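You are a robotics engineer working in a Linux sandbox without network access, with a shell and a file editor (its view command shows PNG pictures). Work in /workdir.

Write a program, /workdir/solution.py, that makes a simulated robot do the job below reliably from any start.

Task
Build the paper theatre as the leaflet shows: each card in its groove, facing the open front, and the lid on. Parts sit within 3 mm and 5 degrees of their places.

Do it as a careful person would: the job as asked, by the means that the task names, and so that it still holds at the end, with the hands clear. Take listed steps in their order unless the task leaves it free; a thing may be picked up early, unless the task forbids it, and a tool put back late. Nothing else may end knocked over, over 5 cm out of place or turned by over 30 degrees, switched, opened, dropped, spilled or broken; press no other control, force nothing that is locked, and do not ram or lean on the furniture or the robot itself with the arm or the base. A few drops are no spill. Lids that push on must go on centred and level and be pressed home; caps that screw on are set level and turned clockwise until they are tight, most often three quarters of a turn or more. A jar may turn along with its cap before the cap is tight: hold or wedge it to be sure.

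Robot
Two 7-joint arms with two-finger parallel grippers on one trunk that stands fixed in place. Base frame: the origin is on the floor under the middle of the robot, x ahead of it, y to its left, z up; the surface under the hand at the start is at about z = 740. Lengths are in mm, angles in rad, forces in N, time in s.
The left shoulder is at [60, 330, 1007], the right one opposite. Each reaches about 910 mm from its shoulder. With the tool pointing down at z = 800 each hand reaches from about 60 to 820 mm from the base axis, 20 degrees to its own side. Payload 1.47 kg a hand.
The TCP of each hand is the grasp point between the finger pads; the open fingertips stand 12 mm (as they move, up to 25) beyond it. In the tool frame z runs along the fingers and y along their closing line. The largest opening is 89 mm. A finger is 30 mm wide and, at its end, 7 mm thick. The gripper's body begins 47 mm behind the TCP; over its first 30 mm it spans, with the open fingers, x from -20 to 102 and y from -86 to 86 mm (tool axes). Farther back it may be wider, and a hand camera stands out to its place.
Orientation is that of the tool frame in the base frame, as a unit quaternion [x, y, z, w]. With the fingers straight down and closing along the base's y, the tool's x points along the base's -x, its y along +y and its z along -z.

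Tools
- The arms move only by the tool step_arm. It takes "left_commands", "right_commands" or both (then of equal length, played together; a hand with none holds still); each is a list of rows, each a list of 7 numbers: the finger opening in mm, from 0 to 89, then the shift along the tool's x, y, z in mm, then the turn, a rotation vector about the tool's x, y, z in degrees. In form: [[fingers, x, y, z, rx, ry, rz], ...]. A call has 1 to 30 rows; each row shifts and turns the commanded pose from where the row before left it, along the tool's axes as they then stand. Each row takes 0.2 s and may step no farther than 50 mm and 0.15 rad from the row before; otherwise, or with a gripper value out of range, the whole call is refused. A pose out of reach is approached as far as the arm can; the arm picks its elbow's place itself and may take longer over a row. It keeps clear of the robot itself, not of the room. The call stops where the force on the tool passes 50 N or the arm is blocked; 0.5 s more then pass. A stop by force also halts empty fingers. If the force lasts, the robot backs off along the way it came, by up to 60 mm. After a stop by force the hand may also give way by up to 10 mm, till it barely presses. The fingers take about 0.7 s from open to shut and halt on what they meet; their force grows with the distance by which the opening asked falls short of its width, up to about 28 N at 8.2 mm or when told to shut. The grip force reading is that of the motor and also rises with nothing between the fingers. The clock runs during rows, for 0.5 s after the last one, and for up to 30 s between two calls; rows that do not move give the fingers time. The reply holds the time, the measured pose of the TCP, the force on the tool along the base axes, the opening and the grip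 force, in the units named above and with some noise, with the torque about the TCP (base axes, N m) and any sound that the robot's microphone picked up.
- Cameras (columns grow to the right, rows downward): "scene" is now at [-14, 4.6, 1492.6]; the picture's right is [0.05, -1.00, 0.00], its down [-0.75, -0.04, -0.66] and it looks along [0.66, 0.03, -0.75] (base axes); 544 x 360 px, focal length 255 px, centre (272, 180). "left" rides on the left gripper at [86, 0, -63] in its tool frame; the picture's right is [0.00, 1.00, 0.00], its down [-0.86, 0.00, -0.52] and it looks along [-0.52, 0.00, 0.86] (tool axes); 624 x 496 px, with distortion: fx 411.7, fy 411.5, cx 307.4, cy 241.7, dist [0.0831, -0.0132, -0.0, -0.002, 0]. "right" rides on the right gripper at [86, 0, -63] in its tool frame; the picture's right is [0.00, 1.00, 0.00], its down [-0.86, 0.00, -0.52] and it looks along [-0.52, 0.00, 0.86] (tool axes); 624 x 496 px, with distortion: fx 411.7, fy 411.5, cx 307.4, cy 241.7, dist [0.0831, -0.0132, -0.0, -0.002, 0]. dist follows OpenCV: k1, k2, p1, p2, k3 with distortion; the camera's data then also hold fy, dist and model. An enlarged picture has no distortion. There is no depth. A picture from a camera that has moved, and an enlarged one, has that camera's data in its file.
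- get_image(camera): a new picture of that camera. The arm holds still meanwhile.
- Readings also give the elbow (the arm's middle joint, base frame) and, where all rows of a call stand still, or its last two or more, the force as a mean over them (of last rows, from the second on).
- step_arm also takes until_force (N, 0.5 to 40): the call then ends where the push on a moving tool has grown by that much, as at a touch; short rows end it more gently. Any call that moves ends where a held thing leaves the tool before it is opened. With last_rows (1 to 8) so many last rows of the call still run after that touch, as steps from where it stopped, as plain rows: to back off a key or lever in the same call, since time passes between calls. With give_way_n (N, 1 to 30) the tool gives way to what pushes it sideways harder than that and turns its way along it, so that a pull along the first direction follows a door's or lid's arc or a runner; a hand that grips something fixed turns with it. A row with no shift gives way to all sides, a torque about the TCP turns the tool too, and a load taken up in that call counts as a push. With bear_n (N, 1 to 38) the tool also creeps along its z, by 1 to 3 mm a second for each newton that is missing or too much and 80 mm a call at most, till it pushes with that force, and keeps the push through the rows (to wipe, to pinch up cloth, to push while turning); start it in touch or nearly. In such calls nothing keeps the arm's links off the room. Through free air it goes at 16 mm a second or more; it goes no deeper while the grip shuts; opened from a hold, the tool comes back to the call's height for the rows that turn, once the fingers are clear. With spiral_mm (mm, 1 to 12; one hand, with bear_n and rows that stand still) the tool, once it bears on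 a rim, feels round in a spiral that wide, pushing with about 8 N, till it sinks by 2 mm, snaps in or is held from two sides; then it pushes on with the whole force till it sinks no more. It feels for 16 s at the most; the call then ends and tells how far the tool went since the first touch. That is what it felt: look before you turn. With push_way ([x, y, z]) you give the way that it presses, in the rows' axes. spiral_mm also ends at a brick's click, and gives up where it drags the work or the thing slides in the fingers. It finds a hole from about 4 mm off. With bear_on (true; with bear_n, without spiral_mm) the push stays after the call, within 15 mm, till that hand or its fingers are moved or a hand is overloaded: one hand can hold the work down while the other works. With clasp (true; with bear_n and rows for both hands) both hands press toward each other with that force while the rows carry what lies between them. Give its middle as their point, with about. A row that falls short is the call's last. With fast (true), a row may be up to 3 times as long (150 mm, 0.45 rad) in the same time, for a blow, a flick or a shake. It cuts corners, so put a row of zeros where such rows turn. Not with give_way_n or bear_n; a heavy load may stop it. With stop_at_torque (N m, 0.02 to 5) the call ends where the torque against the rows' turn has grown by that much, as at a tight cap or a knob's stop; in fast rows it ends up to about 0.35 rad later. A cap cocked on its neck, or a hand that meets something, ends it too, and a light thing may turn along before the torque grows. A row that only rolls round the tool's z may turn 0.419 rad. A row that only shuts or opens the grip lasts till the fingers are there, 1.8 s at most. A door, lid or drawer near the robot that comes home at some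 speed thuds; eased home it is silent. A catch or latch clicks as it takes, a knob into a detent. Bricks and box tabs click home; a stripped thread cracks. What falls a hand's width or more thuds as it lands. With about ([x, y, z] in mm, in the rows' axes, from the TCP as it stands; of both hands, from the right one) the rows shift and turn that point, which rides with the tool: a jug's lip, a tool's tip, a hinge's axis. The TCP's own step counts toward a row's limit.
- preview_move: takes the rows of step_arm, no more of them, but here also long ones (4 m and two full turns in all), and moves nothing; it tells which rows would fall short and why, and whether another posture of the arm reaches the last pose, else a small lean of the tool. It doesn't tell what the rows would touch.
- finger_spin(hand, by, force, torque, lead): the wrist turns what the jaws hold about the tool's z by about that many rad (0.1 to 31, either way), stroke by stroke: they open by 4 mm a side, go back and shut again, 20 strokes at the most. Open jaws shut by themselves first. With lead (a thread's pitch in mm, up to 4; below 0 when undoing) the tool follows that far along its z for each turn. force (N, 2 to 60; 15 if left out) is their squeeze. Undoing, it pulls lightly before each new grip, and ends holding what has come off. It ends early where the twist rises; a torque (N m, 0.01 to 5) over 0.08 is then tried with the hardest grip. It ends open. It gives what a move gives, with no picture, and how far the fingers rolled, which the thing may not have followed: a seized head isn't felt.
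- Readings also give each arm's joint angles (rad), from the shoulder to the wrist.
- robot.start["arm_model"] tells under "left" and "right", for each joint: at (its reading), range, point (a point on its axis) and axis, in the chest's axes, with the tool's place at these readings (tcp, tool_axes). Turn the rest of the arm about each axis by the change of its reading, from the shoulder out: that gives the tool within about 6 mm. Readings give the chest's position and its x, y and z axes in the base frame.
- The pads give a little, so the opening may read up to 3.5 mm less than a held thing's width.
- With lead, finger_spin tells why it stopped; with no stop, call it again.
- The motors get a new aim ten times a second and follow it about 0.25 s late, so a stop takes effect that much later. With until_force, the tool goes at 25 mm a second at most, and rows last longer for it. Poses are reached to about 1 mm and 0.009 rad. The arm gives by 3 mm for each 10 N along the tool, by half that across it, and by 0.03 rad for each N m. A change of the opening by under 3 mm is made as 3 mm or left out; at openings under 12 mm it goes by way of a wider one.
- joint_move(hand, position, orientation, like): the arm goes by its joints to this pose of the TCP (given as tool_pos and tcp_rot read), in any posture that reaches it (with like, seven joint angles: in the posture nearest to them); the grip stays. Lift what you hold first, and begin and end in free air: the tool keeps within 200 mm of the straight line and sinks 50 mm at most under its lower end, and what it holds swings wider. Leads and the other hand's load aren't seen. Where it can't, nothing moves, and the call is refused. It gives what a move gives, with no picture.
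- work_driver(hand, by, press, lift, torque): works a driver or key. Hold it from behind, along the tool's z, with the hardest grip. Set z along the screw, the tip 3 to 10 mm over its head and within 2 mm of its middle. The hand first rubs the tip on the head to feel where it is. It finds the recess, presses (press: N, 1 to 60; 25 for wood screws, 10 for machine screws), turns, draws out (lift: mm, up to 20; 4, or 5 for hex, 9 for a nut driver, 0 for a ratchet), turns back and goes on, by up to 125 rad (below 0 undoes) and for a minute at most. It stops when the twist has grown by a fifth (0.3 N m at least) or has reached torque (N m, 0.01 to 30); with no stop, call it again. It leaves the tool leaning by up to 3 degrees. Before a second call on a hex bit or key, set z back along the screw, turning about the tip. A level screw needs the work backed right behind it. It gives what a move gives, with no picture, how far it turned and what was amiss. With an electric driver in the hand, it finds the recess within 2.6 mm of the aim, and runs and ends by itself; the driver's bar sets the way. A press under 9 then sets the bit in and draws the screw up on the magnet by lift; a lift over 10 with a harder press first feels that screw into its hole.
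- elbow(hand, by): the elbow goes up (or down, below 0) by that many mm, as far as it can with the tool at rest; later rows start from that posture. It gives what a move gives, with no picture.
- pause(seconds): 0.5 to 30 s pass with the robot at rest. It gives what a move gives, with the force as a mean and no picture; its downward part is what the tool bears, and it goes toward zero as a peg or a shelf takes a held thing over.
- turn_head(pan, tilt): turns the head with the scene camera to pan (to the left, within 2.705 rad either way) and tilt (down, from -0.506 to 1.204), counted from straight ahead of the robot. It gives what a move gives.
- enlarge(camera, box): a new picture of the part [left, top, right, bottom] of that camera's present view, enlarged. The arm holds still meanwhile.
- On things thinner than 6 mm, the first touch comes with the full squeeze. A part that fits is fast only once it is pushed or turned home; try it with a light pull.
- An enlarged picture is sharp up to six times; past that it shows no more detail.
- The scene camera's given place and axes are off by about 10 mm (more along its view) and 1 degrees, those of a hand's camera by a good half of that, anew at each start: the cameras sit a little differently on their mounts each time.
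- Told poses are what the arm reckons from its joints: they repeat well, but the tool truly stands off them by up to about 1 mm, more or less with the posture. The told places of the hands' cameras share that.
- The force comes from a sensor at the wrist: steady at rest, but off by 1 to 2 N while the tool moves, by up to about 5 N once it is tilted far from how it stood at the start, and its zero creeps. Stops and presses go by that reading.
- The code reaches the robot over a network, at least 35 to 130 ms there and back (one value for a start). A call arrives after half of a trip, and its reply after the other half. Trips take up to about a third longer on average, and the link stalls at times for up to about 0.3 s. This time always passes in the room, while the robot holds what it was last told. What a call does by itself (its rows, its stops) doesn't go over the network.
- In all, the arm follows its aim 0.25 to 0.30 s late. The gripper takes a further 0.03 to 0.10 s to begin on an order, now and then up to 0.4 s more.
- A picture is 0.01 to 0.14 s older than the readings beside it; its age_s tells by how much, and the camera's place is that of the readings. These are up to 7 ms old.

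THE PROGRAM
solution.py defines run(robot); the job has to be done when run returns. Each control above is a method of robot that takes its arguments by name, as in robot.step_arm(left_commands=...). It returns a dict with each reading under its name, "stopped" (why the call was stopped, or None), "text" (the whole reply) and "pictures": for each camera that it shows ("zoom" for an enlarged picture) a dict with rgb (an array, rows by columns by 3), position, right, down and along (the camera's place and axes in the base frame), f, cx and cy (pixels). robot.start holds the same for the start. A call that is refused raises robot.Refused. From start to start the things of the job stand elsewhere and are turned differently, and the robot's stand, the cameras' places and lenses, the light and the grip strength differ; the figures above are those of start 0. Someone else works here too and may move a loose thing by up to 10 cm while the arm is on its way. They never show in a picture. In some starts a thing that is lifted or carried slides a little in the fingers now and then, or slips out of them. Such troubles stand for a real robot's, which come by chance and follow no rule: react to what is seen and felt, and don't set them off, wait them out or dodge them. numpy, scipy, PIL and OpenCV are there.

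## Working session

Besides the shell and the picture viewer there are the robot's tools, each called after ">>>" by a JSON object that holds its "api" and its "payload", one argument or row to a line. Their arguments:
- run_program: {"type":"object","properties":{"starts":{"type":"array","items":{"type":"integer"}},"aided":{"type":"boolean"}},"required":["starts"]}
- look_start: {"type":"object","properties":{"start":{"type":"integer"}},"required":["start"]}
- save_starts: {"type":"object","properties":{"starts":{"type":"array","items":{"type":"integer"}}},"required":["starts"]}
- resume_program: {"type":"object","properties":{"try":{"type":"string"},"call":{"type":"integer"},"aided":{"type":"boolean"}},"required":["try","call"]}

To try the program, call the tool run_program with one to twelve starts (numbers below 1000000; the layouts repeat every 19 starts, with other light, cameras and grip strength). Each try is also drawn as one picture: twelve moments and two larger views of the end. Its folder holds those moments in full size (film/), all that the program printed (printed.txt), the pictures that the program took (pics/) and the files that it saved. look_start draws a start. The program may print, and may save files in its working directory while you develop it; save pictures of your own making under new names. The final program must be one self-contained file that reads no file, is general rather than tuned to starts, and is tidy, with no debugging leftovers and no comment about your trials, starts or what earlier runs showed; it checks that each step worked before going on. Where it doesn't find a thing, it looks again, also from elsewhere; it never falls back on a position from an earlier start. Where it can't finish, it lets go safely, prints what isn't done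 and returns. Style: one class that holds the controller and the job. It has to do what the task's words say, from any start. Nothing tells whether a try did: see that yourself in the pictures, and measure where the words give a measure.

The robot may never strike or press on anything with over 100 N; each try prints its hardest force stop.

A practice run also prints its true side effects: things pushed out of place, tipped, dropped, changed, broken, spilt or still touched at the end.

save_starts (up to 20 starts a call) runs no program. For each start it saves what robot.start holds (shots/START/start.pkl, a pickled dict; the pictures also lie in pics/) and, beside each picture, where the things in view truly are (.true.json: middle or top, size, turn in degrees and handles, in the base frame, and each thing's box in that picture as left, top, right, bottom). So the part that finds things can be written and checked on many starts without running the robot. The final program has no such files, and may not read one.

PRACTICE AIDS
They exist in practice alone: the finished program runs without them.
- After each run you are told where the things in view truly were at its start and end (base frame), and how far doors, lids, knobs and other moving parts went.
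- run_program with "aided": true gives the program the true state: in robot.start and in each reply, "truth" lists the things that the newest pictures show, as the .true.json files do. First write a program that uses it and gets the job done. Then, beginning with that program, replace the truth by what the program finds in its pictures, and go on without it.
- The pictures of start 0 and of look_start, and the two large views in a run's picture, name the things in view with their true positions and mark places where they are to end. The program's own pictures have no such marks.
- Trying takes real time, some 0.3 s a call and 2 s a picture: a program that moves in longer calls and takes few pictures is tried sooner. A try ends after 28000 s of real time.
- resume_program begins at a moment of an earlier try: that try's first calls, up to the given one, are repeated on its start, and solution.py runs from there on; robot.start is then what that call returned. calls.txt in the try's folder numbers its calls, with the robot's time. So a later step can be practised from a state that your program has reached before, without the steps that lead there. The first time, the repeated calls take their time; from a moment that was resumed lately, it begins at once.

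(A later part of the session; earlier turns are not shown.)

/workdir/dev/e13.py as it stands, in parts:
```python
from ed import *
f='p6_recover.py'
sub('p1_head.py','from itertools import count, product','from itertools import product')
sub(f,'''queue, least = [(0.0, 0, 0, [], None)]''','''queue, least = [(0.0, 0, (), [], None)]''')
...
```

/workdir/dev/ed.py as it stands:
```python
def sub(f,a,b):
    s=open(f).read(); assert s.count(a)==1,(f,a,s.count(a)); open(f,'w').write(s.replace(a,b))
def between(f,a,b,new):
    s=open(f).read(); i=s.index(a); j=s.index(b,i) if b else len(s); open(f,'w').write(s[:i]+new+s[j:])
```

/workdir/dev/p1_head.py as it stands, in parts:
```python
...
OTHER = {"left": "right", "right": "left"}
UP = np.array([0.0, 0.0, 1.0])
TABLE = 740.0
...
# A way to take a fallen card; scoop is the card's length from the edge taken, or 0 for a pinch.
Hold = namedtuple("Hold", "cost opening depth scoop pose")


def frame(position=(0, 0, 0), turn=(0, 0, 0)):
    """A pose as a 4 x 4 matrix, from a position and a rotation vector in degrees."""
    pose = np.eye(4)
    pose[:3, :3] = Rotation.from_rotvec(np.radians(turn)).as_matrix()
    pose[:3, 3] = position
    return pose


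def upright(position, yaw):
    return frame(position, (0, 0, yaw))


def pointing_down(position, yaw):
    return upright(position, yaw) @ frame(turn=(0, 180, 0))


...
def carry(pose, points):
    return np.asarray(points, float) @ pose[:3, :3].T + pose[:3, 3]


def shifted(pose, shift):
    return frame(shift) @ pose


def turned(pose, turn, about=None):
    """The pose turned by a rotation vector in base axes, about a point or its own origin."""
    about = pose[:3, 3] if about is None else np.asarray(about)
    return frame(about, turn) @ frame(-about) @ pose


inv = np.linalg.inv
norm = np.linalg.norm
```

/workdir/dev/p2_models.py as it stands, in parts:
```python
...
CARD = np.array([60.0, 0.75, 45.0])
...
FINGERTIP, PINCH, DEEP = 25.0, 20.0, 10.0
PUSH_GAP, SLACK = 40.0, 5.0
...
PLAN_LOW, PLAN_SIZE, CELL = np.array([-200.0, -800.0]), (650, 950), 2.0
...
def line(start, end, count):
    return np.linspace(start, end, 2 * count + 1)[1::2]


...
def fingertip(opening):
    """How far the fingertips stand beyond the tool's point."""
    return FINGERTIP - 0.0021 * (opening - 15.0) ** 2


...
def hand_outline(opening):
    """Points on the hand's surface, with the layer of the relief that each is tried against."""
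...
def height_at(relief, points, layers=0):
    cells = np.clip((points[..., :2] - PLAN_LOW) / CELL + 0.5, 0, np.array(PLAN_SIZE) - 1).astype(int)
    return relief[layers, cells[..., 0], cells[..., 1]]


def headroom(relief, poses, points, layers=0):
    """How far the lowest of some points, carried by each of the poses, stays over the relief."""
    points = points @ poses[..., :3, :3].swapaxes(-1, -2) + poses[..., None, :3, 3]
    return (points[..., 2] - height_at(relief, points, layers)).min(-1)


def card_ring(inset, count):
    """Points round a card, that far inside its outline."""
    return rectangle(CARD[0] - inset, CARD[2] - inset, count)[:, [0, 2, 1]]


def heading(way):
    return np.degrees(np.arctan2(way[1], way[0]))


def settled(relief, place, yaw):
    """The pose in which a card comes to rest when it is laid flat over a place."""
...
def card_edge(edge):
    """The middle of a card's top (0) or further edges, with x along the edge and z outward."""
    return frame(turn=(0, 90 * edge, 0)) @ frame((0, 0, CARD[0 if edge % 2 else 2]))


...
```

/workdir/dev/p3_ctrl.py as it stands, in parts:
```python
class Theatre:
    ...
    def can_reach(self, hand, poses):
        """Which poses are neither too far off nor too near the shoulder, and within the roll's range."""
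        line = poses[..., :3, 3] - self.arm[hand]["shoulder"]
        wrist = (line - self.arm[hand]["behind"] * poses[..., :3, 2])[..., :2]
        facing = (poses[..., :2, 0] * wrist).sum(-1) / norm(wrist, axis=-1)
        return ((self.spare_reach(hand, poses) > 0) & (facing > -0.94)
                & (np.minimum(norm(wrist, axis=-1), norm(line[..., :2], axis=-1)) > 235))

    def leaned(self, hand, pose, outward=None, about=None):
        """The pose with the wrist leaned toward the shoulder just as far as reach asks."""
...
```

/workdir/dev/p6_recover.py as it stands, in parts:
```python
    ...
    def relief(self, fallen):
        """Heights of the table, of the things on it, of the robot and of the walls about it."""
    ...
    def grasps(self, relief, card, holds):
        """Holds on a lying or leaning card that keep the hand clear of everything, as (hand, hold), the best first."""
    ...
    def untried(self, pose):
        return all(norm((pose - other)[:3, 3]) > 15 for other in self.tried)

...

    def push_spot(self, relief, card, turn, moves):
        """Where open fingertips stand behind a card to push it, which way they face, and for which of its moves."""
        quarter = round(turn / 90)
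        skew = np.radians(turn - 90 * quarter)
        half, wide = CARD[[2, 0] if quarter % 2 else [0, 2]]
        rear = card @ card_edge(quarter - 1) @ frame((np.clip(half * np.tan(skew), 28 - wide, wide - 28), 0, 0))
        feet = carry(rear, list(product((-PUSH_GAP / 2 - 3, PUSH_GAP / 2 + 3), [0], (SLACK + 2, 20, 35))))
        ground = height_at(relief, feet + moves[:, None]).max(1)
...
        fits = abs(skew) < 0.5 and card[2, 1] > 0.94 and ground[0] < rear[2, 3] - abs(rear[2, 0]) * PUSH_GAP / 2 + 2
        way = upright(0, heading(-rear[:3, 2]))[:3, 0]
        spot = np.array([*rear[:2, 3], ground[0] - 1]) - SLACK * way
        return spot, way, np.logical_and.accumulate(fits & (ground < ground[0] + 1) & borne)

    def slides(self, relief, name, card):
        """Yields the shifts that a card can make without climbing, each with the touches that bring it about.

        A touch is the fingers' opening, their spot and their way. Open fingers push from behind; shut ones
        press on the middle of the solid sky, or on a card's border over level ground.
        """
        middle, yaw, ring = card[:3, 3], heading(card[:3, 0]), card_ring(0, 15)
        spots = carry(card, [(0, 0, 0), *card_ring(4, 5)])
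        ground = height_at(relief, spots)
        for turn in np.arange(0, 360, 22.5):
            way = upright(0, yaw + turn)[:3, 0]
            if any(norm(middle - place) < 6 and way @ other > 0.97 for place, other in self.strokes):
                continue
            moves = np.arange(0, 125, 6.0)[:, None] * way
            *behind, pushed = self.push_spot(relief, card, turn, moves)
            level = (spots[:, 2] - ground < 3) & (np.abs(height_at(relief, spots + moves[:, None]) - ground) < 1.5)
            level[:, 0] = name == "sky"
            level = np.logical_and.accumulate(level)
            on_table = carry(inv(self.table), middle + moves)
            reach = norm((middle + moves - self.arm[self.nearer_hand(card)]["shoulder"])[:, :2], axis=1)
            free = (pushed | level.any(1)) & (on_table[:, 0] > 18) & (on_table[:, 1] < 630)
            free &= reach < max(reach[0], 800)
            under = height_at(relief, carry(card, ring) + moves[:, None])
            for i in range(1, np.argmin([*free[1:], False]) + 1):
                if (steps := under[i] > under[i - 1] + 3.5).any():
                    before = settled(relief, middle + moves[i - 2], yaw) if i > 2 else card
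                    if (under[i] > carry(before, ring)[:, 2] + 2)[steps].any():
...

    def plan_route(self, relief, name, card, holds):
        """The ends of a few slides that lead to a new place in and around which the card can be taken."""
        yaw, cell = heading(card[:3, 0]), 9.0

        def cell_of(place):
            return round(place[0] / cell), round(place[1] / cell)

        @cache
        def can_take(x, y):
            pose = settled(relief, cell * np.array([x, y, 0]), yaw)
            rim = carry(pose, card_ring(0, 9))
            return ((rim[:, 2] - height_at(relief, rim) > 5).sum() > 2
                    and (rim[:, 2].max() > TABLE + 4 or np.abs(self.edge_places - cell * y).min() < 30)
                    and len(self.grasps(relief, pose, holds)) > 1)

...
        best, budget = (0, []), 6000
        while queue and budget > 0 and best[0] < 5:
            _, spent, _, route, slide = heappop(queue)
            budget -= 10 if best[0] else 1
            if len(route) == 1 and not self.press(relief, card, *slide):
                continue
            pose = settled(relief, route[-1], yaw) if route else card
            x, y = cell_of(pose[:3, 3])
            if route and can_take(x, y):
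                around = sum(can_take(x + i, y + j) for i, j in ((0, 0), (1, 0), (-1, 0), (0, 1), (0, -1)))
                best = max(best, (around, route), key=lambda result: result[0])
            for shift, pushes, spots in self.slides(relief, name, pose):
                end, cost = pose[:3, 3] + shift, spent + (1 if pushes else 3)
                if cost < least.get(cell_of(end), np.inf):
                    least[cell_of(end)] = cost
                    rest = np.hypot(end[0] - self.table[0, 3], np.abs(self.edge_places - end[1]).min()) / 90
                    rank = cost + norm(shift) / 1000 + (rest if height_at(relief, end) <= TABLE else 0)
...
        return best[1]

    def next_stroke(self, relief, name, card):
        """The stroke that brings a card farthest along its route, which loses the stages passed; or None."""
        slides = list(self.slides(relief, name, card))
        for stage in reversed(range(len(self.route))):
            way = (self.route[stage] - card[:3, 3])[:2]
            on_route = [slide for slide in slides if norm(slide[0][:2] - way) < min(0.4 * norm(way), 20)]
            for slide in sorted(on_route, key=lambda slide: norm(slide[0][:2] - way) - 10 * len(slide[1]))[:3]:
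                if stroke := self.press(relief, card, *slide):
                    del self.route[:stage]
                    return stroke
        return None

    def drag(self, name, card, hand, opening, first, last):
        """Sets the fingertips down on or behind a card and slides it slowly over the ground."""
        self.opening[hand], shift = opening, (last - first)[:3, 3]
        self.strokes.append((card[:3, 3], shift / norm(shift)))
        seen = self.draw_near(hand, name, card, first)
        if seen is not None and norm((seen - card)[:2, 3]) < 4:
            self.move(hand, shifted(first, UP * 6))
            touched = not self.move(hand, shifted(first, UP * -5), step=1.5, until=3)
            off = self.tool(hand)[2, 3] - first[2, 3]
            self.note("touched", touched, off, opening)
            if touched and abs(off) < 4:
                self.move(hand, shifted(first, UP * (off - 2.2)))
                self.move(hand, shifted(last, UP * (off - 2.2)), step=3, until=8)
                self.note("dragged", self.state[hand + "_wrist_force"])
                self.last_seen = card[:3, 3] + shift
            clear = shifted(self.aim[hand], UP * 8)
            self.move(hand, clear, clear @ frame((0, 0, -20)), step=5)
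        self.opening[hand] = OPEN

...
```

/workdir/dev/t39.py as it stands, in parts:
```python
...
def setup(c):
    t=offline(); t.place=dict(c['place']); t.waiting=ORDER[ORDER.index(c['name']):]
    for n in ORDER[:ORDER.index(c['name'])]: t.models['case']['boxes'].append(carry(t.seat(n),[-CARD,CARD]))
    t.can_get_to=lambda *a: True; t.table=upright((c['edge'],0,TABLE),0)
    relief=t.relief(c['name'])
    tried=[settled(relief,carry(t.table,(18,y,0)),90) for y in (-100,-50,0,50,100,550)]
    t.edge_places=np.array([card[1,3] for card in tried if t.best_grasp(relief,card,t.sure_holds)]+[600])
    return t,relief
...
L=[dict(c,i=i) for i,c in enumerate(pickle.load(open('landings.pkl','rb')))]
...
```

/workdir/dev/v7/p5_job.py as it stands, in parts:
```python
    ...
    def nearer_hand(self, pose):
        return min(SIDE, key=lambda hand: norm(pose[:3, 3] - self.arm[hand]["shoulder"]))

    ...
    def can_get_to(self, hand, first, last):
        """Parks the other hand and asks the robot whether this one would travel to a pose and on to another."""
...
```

```bash
cd /workdir/dev; cat > e14.py <<'P'
from ed import *
f='p6_recover.py'
sub('p1_head.py','''Hold = namedtuple("Hold", "cost opening depth scoop pose")
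''','''Hold = namedtuple("Hold", "cost opening depth scoop pose")
# A way to shift a lying card: open fingertips push it from a spot behind it, shut ones press on it at any of the spots.
Slide = namedtuple("Slide", "cost shift opening way spots")
''')
between(f,'    def push_spot(','    def plan_route(','''    def push_spot(self, relief, card, turn, moves):
        """Which way open fingertips face to push a card, their spot behind it, and which of its moves they can make."""
        quarter = round(turn / 90)
        skew = np.radians(turn - 90 * quarter)
        half, wide = CARD[[2, 0] if quarter % 2 else [0, 2]]
        rear = card @ card_edge(quarter - 1) @ frame((np.clip(half * np.tan(skew), 28 - wide, wide - 28), 0, 0))
        feet = carry(rear, list(product((-PUSH_GAP / 2 - 3, PUSH_GAP / 2 + 3), [0], (SLACK + 2, 20, 35))))
        ground = height_at(relief, feet + moves[:, None]).max(1)
        borne = height_at(relief, carry(card, card_ring(-4, 9)) + moves[:, None]).max(1) > ground[0] - 1
        fits = abs(skew) < 0.5 and card[2, 1] > 0.94 and ground[0] < rear[2, 3] - abs(rear[2, 0]) * PUSH_GAP / 2 + 2
        way = upright(0, heading(-rear[:3, 2]))[:3, 0]
        spot = np.array([*rear[:2, 3], ground[0] - 1]) - SLACK * way
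        return way, spot, np.logical_and.accumulate(fits & borne & (ground < ground[0] + 1))

    def slides(self, relief, name, card):
        """Yields the new slides that a card can make without climbing.

        It may be pressed on the middle of the solid sky, or on its border over level ground.
        """
        middle, yaw, ring = card[:3, 3], heading(card[:3, 0]), card_ring(0, 15)
        spots = carry(card, [(0, 0, 0), *card_ring(4, 5)])
        ground = height_at(relief, spots)
        for turn in np.arange(0, 360, 22.5):
            way = upright(0, yaw + turn)[:3, 0]
            moves = np.arange(0, 125, 6.0)[:, None] * way
            failed = [opening for place, other, opening in self.strokes
                      if norm(middle - place) < 6 and way @ other > 0.96]
            facing, behind, pushed = self.push_spot(relief, card, turn, moves)
            level = (spots[:, 2] - ground < 3) & (np.abs(height_at(relief, spots + moves[:, None]) - ground) < 1.5)
            level[:, 0] = name == "sky"
            level = np.logical_and.accumulate(level)
            on_table = carry(inv(self.table), middle + moves)
            reach = norm((middle + moves - self.arm[self.nearer_hand(card)]["shoulder"])[:, :2], axis=1)
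            free = (on_table[:, 0] > 18) & (on_table[:, 1] < 630) & (reach < max(reach[0], 800))
            under = height_at(relief, carry(card, ring) + moves[:, None])
            for i in range(1, np.argmin([*(free & (pushed | level.any(1)))[1:], False]) + 1):
                if (steps := under[i] > under[i - 1] + 3.5).any():
                    before = settled(relief, middle + moves[i - 2], yaw) if i > 2 else card
                    if (under[i] > carry(before, ring)[:, 2] + 2)[steps].any():
                        break
                if i > 1 and pushed[i] and PUSH_GAP not in failed:
                    yield Slide(1, moves[i], PUSH_GAP, facing, behind[None])
                if i > 1 and level[i].any() and 0 not in failed:
                    yield Slide(2 if card[2, 1] > 0.9993 else 4, moves[i], 0.0, way, spots[level[i]])

    def press(self, relief, card, slide):
        """A hand, its opening and the poses between which its fingertips make a slide; or None."""
        _, shift, opening, way, spots = slide
        local = np.abs(carry(inv(card), spots))[:, [0, 2]] > CARD[[0, 2]] - 5
        order = np.argsort((spots - card[:3, 3]) @ way + 150 * local @ np.abs(way @ card[:3, [0, 2]]))
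        tip = list(product((-15, 15), (-opening / 2 - 6.5, opening / 2 + 6.5), [fingertip(opening)]))
        stances, outward = product([0], (0, 180, 90, 270, 45, 135, 225, 315)), None
        if opening:
            stances, outward, shift = product((3, 20), (0, 180)), -way, shift + SLACK * way
        near = self.nearer_hand(card)
        for spot, hand, (pitch, roll) in product(spots[order], (near, OTHER[near]), stances):
            with suppress(RuntimeError):
                pose = turned(pointing_down(spot + UP * FINGERTIP, heading(way) + roll), pitch * np.cross(UP, way))
                pose = max((self.leaned(hand, shifted(pose, end), outward) for end in (0, shift)),
                           key=lambda end: end[2, 2])
                corners = carry(pose, tip)
                lowest = corners[corners[:, 2] < corners[:, 2].min() + 1].mean(0)
                poses = np.array([shifted(pose, at + UP - lowest) for at in np.linspace(spot, spot + shift, 12)])
                if (pose[2, 2] < -0.82 and (opening or self.untried(poses[0]))
                        and (headroom(relief, poses, *hand_outline(opening)) > -1).all()
                        and self.can_reach(hand, shifted(poses, pose[:3, 2] * -8)).all()
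                        and (hand == near or self.can_get_to(hand, poses[0], poses[-1]))):
                    return hand, opening, poses[0], poses[-1]
        return None

''')
sub(f,'''not self.press(relief, card, *slide):
                continue''','''not self.press(relief, card, slide):
                continue''')
sub(f,'''            for shift, pushes, spots in self.slides(relief, name, pose):
                end, cost = pose[:3, 3] + shift, spent + (1 if pushes else 3)
                if cost < least.get(cell_of(end), np.inf):
                    least[cell_of(end)] = cost
                    rest = np.hypot(end[0] - self.table[0, 3], np.abs(self.edge_places - end[1]).min()) / 90
                    rank = cost + norm(shift) / 1000 + (rest if height_at(relief, end) <= TABLE else 0)
                    heappush(queue, (rank, cost, cell_of(end), [*route, end], (shift, pushes, spots)))
''','''            for slide in self.slides(relief, name, pose):
                end, cost = pose[:3, 3] + slide.shift, spent + slide.cost
                key = *cell_of(end), 0.0 if route else slide.opening
                if cost < least.get(key, np.inf) and key[:2] not in visited:
                    least[key] = cost
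                    rest = np.hypot(end[0] - self.table[0, 3], np.abs(self.edge_places - end[1]).min()) / 90
                    rank = cost + norm(slide.shift) / 1000 + (rest if height_at(relief, end) <= TABLE else 0)
                    heappush(queue, (rank, cost, key, [*route, end], slide))
''')
sub(f,'''queue, least = [(0.0, 0, (), [], None)], dict.fromkeys(map(cell_of, self.visited), 0)''','''queue, least, visited = [(0.0, 0, (), [], None)], {}, set(map(cell_of, self.visited))''')
sub(f,'''            on_route = [slide for slide in slides if norm(slide[0][:2] - way) < min(0.4 * norm(way), 20)]
            for slide in sorted(on_route, key=lambda slide: norm(slide[0][:2] - way) - 10 * len(slide[1]))[:3]:
                if stroke := self.press(relief, card, *slide):
''','''            on_route = [slide for slide in slides if norm(slide.shift[:2] - way) < min(0.4 * norm(way), 20)]
            for slide in sorted(on_route, key=lambda slide: norm(slide.shift[:2] - way) + 6 * slide.cost)[:6]:
                if stroke := self.press(relief, card, slide):
''')
sub(f,'''shift / norm(shift)))
        seen''','''shift / norm(shift), opening))
        seen''')
P
python3 e14.py; OMP_NUM_THREADS=1 timeout 570 python3 t39.py
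```

```text
62 direct of 105
  1 036_140 #159 cottage  [ 538 -224   17] y85 t10 e251 1s  P(504,-235)
  7 036_144 #183 mountain [496 225   7] y94 t0 e198 11s  P(405,256) P(354,358) P(301,465) P(256,557) P(220,554)
  8 038_161  #70 sky      [ 746 -221   10] y112 t12 e198 1s  D(733,-234)
 22 049_166 #129 mountain [589 175   6] y90 t0 e200 15s  P(577,148)
 24 049_167  #72 sky      [ 689 -339   19] y102 t0 e252 23s  D(686,-327)
 28 050_168 #185 orchard  [326 249   1] y138 t0 e197 0s  P(275,358) D(314,465) P(225,546)
 29 050_169 #154 orchard  [410 285   1] y91 t1 e200 10s  P(363,396) P(251,440) D(249,554) P(219,553)
 30 050_169 #339 fence    [572   9  10] y26 t8 e200 2s  D(584,5) P(573,-0) P(576,-42)
 32 050_170 #149 pine     [424 156   4] y13 t3 e198 14s  P(436,154) D(318,174) P(292,285) D(266,402) D(285,514) P(219,607)
 36 050_172 #224 arch     [316  71   1] y105 t1 e198 13s  P(290,169) P(260,286) P(276,404) D(247,515) P(218,553)
 37 050_173  #69 sky      [ 703 -176   19] y99 t0 e248 19s  D(765,-278) P(704,-316) D(585,-334) P(467,-353) D(350,-324) P(291,-227) P(274,-120)
 42 050_175 #215 arch     [317 110   1] y73 t1 e200 13s  P(326,102) P(338,103)
 43 051_181  #72 sky      [ 684 -317   19] y87 t0 e251 2s  D(744,-346)
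 45 067_339  #73 sky      [ 767 -263   10] y88 t12 e196 4s  P(749,-262) P(749,-274) P(732,-281)
 49 070_343 #204 fence    [ 544 -124   16] y90 t9 e199 2s  D(544,-195)
 50 070_343 #389 arch     [351  26   7] y88 t9 e199 16s  D(264,66) P(302,-36) P(347,63)
 51 070_344  #89 mountain [514 269   4] y97 t4 e249 8s  P(415,296) P(356,401) P(300,500) P(268,558)
 52 070_344 #228 mountain [607 254   1] y28 t0 e249 12s  P(488,242) P(470,240) D(382,312) P(328,413) P(271,519) P(268,548)
 57 070_346 #193 orchard  [437 377   4] y89 t5 e198 1s  P(415,387) P(373,493) P(263,541) P(219,560)
 59 070_347 #289 orchard  [432 163   0] y90 t0 e301 1s  D(324,163) P(325,103)
 60 070_348  #74 sky      [ 583 -174   15] y90 t11 e200 2s  D(584,-126)
 61 070_348 #182 mountain [546 209   5] y19 t4 e200 16s  P(478,186) P(407,267) P(456,311) P(470,338)
 62 070_348 #768 fence    [544 -81  15] y77 t12 e200 0s  D(546,-93)
 64 070_349 #195 orchard  [432 218   1] y89 t0 e249 9s  P(389,330) P(345,441) P(301,553) P(271,554)
 65 070_349 #371 arch     [688 266   8] y89 t0 e249 14s  P(686,200) P(566,203) P(506,230)
 71 070_352 #215 orchard  [447 266   0] y92 t0 e253 1s  P(410,164) D(314,160) P(273,48)
 72 070_353  #73 sky      [553  26   0] y91 t0 e198 8s NONE
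 74 070_354 #225 arch     [655 398   7] y83 t0 e198 14s  P(641,291) P(522,306) P(409,320) P(310,376) P(325,495) P(220,555)
 76 074_343 #204 fence    [ 539 -121   16] y92 t9 e199 1s  P(546,-104) D(564,-103) D(563,-91)
 78 074_344  #91 mountain [513 273   4] y97 t4 e249 7s  P(463,362) D(404,467) P(300,496) P(268,554)
 79 074_345 #137 cottage  [ 411 -105   14] y165 t12 e200 1s  P(367,-162) P(420,-202)
 83 074_346 #176 orchard  [438 372   5] y89 t6 e198 7s  P(426,372) P(464,355) D(461,247)
 84 074_346 #407 arch     [676 306  14] y88 t8 e198 1s  P(683,289)
 87 074_347 #252 orchard  [429 172   0] y90 t0 e301 1s  P(412,165) D(346,165) P(319,98)
 89 074_348  #74 sky      [ 580 -170   16] y90 t12 e200 1s  D(580,-128)
 91 074_349 #175 orchard  [427 199   1] y90 t0 e249 11s  P(316,154) P(272,49)
 92 074_349 #381 arch     [689 272   7] y88 t0 e249 22s  P(686,170) P(566,174) P(452,177) P(332,180) P(283,71) P(269,38)
 95 074_350 #201 pine     [574 394   7] y93 t0 e200 4s  D(571,448) D(519,556) D(399,550) P(286,590) P(218,614)
 98 074_351 #276 arch     [313 110   1] y71 t1 e200 13s  P(365,168)
100 074_352 #215 orchard  [446 276   0] y90 t0 e253 1s  P(406,182) P(306,141) P(272,58)
101 074_353  #81 sky      [516  36  44] y90 t78 e198 1s NONE
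103 074_354 #202 fence    [393 -33   5] y64 t3 e198 14s  D(325,-92) P(374,-116)
104 074_354 #556 arch     [656 383   7] y84 t0 e198 13s  P(609,299) P(490,312) P(377,324) P(343,439) P(254,488) D(220,604)
```

```bash
cd /workdir/dev; cat > t41.py <<'P'
from t39 import *
def pic(i,route):
    c=L[i]; t,relief=setup(c); card=c['card']; yaw=heading(card[:3,0])
    im=cv2.applyColorMap(np.clip((relief[0]-735)*6,0,255).astype(np.uint8),cv2.COLORMAP_VIRIDIS); im=cv2.resize(im,None,fx=3,fy=3,interpolation=cv2.INTER_NEAREST)
    px=lambda p:((p[...,1::-1]-PLAN_LOW[::-1])/CELL*3+1.5).astype(np.int32)
    poses=[card]+[settled(relief,np.array([*p,740.]),yaw) for p in route]
    for k,p in enumerate(poses): cv2.polylines(im,[px(carry(p,CARD*[(-1,0,-1),(1,0,-1),(1,0,1),(-1,0,1)]))],True,(0,0,255) if k else (255,255,255),1)
    g=t.grasps(relief,poses[-1],t.sure_holds); print(i,poses[-1][:3,3].round(),'tilt',np.degrees(np.arccos(poses[-1][2,1])).round(),len(g),g and (g[0][0],g[0][1].depth,g[0][1].scoop))
    for h,hold in g[:1]:
        P=poses[-1]@hold.pose; cv2.line(im,px(P[:3,3]),px(carry(P,(0,0,-80))),(255,0,255),2)
    m=px(poses[-1][:3,3]); im=im[m[1]-200:m[1]+200,m[0]-200:m[0]+200][::-1,::-1].copy(); cv2.putText(im,str(i),(5,20),0,0.7,(255,255,255),2); return im
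ims=[pic(*a) for a in [(42,[(326,102),(338,103)]),(98,[(365,168)]),(22,[(577,148)]),(65,[(506,230)]),(61,[(456,311),(470,338)]),(103,[(325,-92),(374,-116)]),(84,[(683,289)]),(89,[(580,-128)]),(79,[(367,-162),(420,-202)])]]
cv2.imwrite('m.png',np.vstack([np.hstack(ims[i:i+3]) for i in (0,3,6)]))
P
python3 t41.py
```

```text
42 [338. 103. 741.] tilt 0.0 0 []
98 [365. 168. 741.] tilt 0.0 0 []
22 [577. 148. 747.] tilt 6.0 27 ('left', 10, np.float64(90.0))
65 [506. 230. 747.] tilt 6.0 29 ('left', 10, np.float64(120.0))
61 [470. 338. 747.] tilt 0.0 0 []
103 [ 374. -116.  741.] tilt 0.0 0 []
84 [683. 289. 755.] tilt 8.0 16 ('left', 10, np.float64(120.0))
89 [ 580. -128.  756.] tilt 12.0 19 ('left', 10, np.float64(120.0))
79 [ 420. -202.  757.] tilt 15.0 181 ('right', 14, np.float64(90.0))
```

View /workdir/dev/m.png

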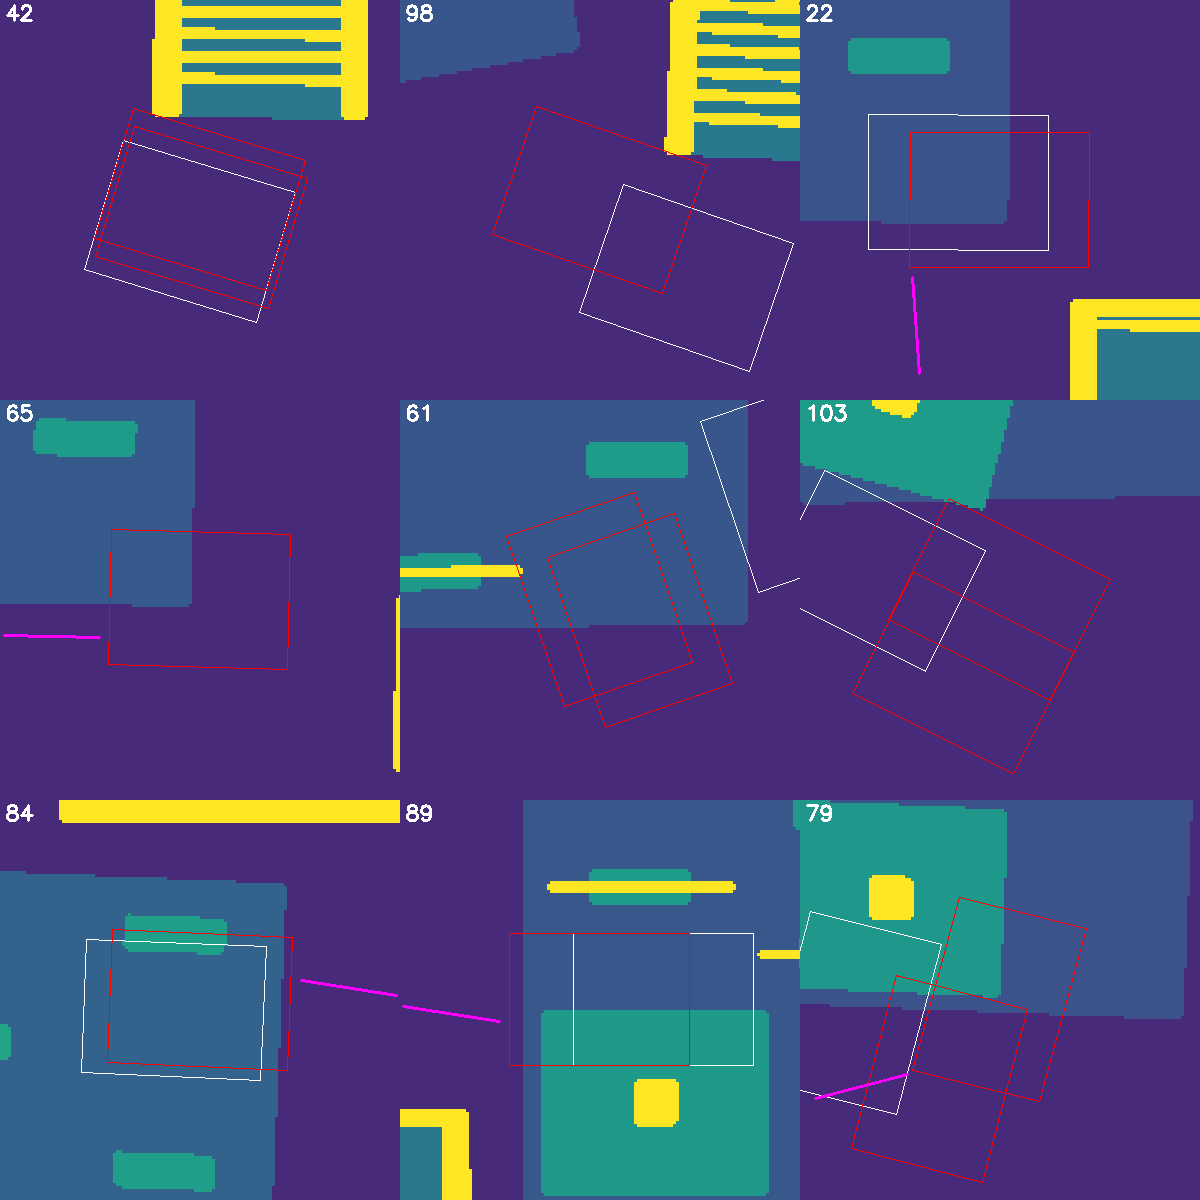

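```bash
cd /workdir/dev; wc -l p*.py; cat mk.sh; cat p1_head.py
```

```text
    80 p1_head.py
   399 p2_models.py
   363 p2_v2.py
   392 p2_v4.py
   185 p3_ctrl.py
   162 p4_vision.py
   403 p5_job.py
   333 p5_old.py
   248 p6_old.py
   457 p6_recover.py
   381 p6_v2.py
   377 p6_v3.py
   388 p6_v4.py
    31 p7_main.py
    10 plot.py
  4209 total
#!/bin/bash
cd /workdir/dev; cat p1_head.py p2_models.py p3_ctrl.py p4_vision.py p5_job.py p6_recover.py p7_main.py "$@" > ../solution.py
[ $# = 0 ] && sed -i '/^ *self\.note(/d' ../solution.py
python3 -m py_compile ../solution.py && wc -l ../solution.py
"""Builds the paper theatre: seven cards into their grooves, back to front, then the lid."""
from collections import namedtuple
from contextlib import contextmanager, suppress
from functools import cache
from heapq import heappop, heappush
from itertools import product

import cv2
import numpy as np
from scipy.spatial import ConvexHull
from scipy.spatial.transform import Rotation
from scipy.stats import siegelslopes

SIDE = {"left": 1, "right": -1}
OTHER = {"left": "right", "right": "left"}
UP = np.array([0.0, 0.0, 1.0])
TABLE = 740.0
OPEN = 89.0

# A way to take a fallen card; scoop is the card's length from the edge taken, or 0 for a pinch.
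Hold = namedtuple("Hold", "cost opening depth scoop pose")
# A way to shift a lying card: open fingertips push it from a spot behind it, shut ones press on it at any of the spots.
Slide = namedtuple("Slide", "cost shift opening way spots")


def frame(position=(0, 0, 0), turn=(0, 0, 0)):
    """A pose as a 4 x 4 matrix, from a position and a rotation vector in degrees."""
    pose = np.eye(4)
    pose[:3, :3] = Rotation.from_rotvec(np.radians(turn)).as_matrix()
    pose[:3, 3] = position
    return pose


def upright(position, yaw):
    return frame(position, (0, 0, yaw))


def pointing_down(position, yaw):
    return upright(position, yaw) @ frame(turn=(0, 180, 0))


def turn_of(pose):
    return np.degrees(Rotation.from_matrix(pose[:3, :3]).as_rotvec())


def yaw_of(pose):
    return np.degrees(np.arctan2(-pose[0, 1], pose[1, 1]))


def wrap(angle):
    return (angle + 180.0) % 360.0 - 180.0


def levelled(pose, height=TABLE):
    return upright((*pose[:2, 3], height), yaw_of(pose))


def apart(first, second):
    """Distance in mm and angle in degrees between two poses."""
    gap = np.linalg.inv(first) @ second
    return np.array([np.linalg.norm(gap[:3, 3]), np.linalg.norm(turn_of(gap))])


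def carry(pose, points):
    return np.asarray(points, float) @ pose[:3, :3].T + pose[:3, 3]


def shifted(pose, shift):
    return frame(shift) @ pose


def turned(pose, turn, about=None):
    """The pose turned by a rotation vector in base axes, about a point or its own origin."""
    about = pose[:3, 3] if about is None else np.asarray(about)
    return frame(about, turn) @ frame(-about) @ pose


inv = np.linalg.inv
norm = np.linalg.norm
```

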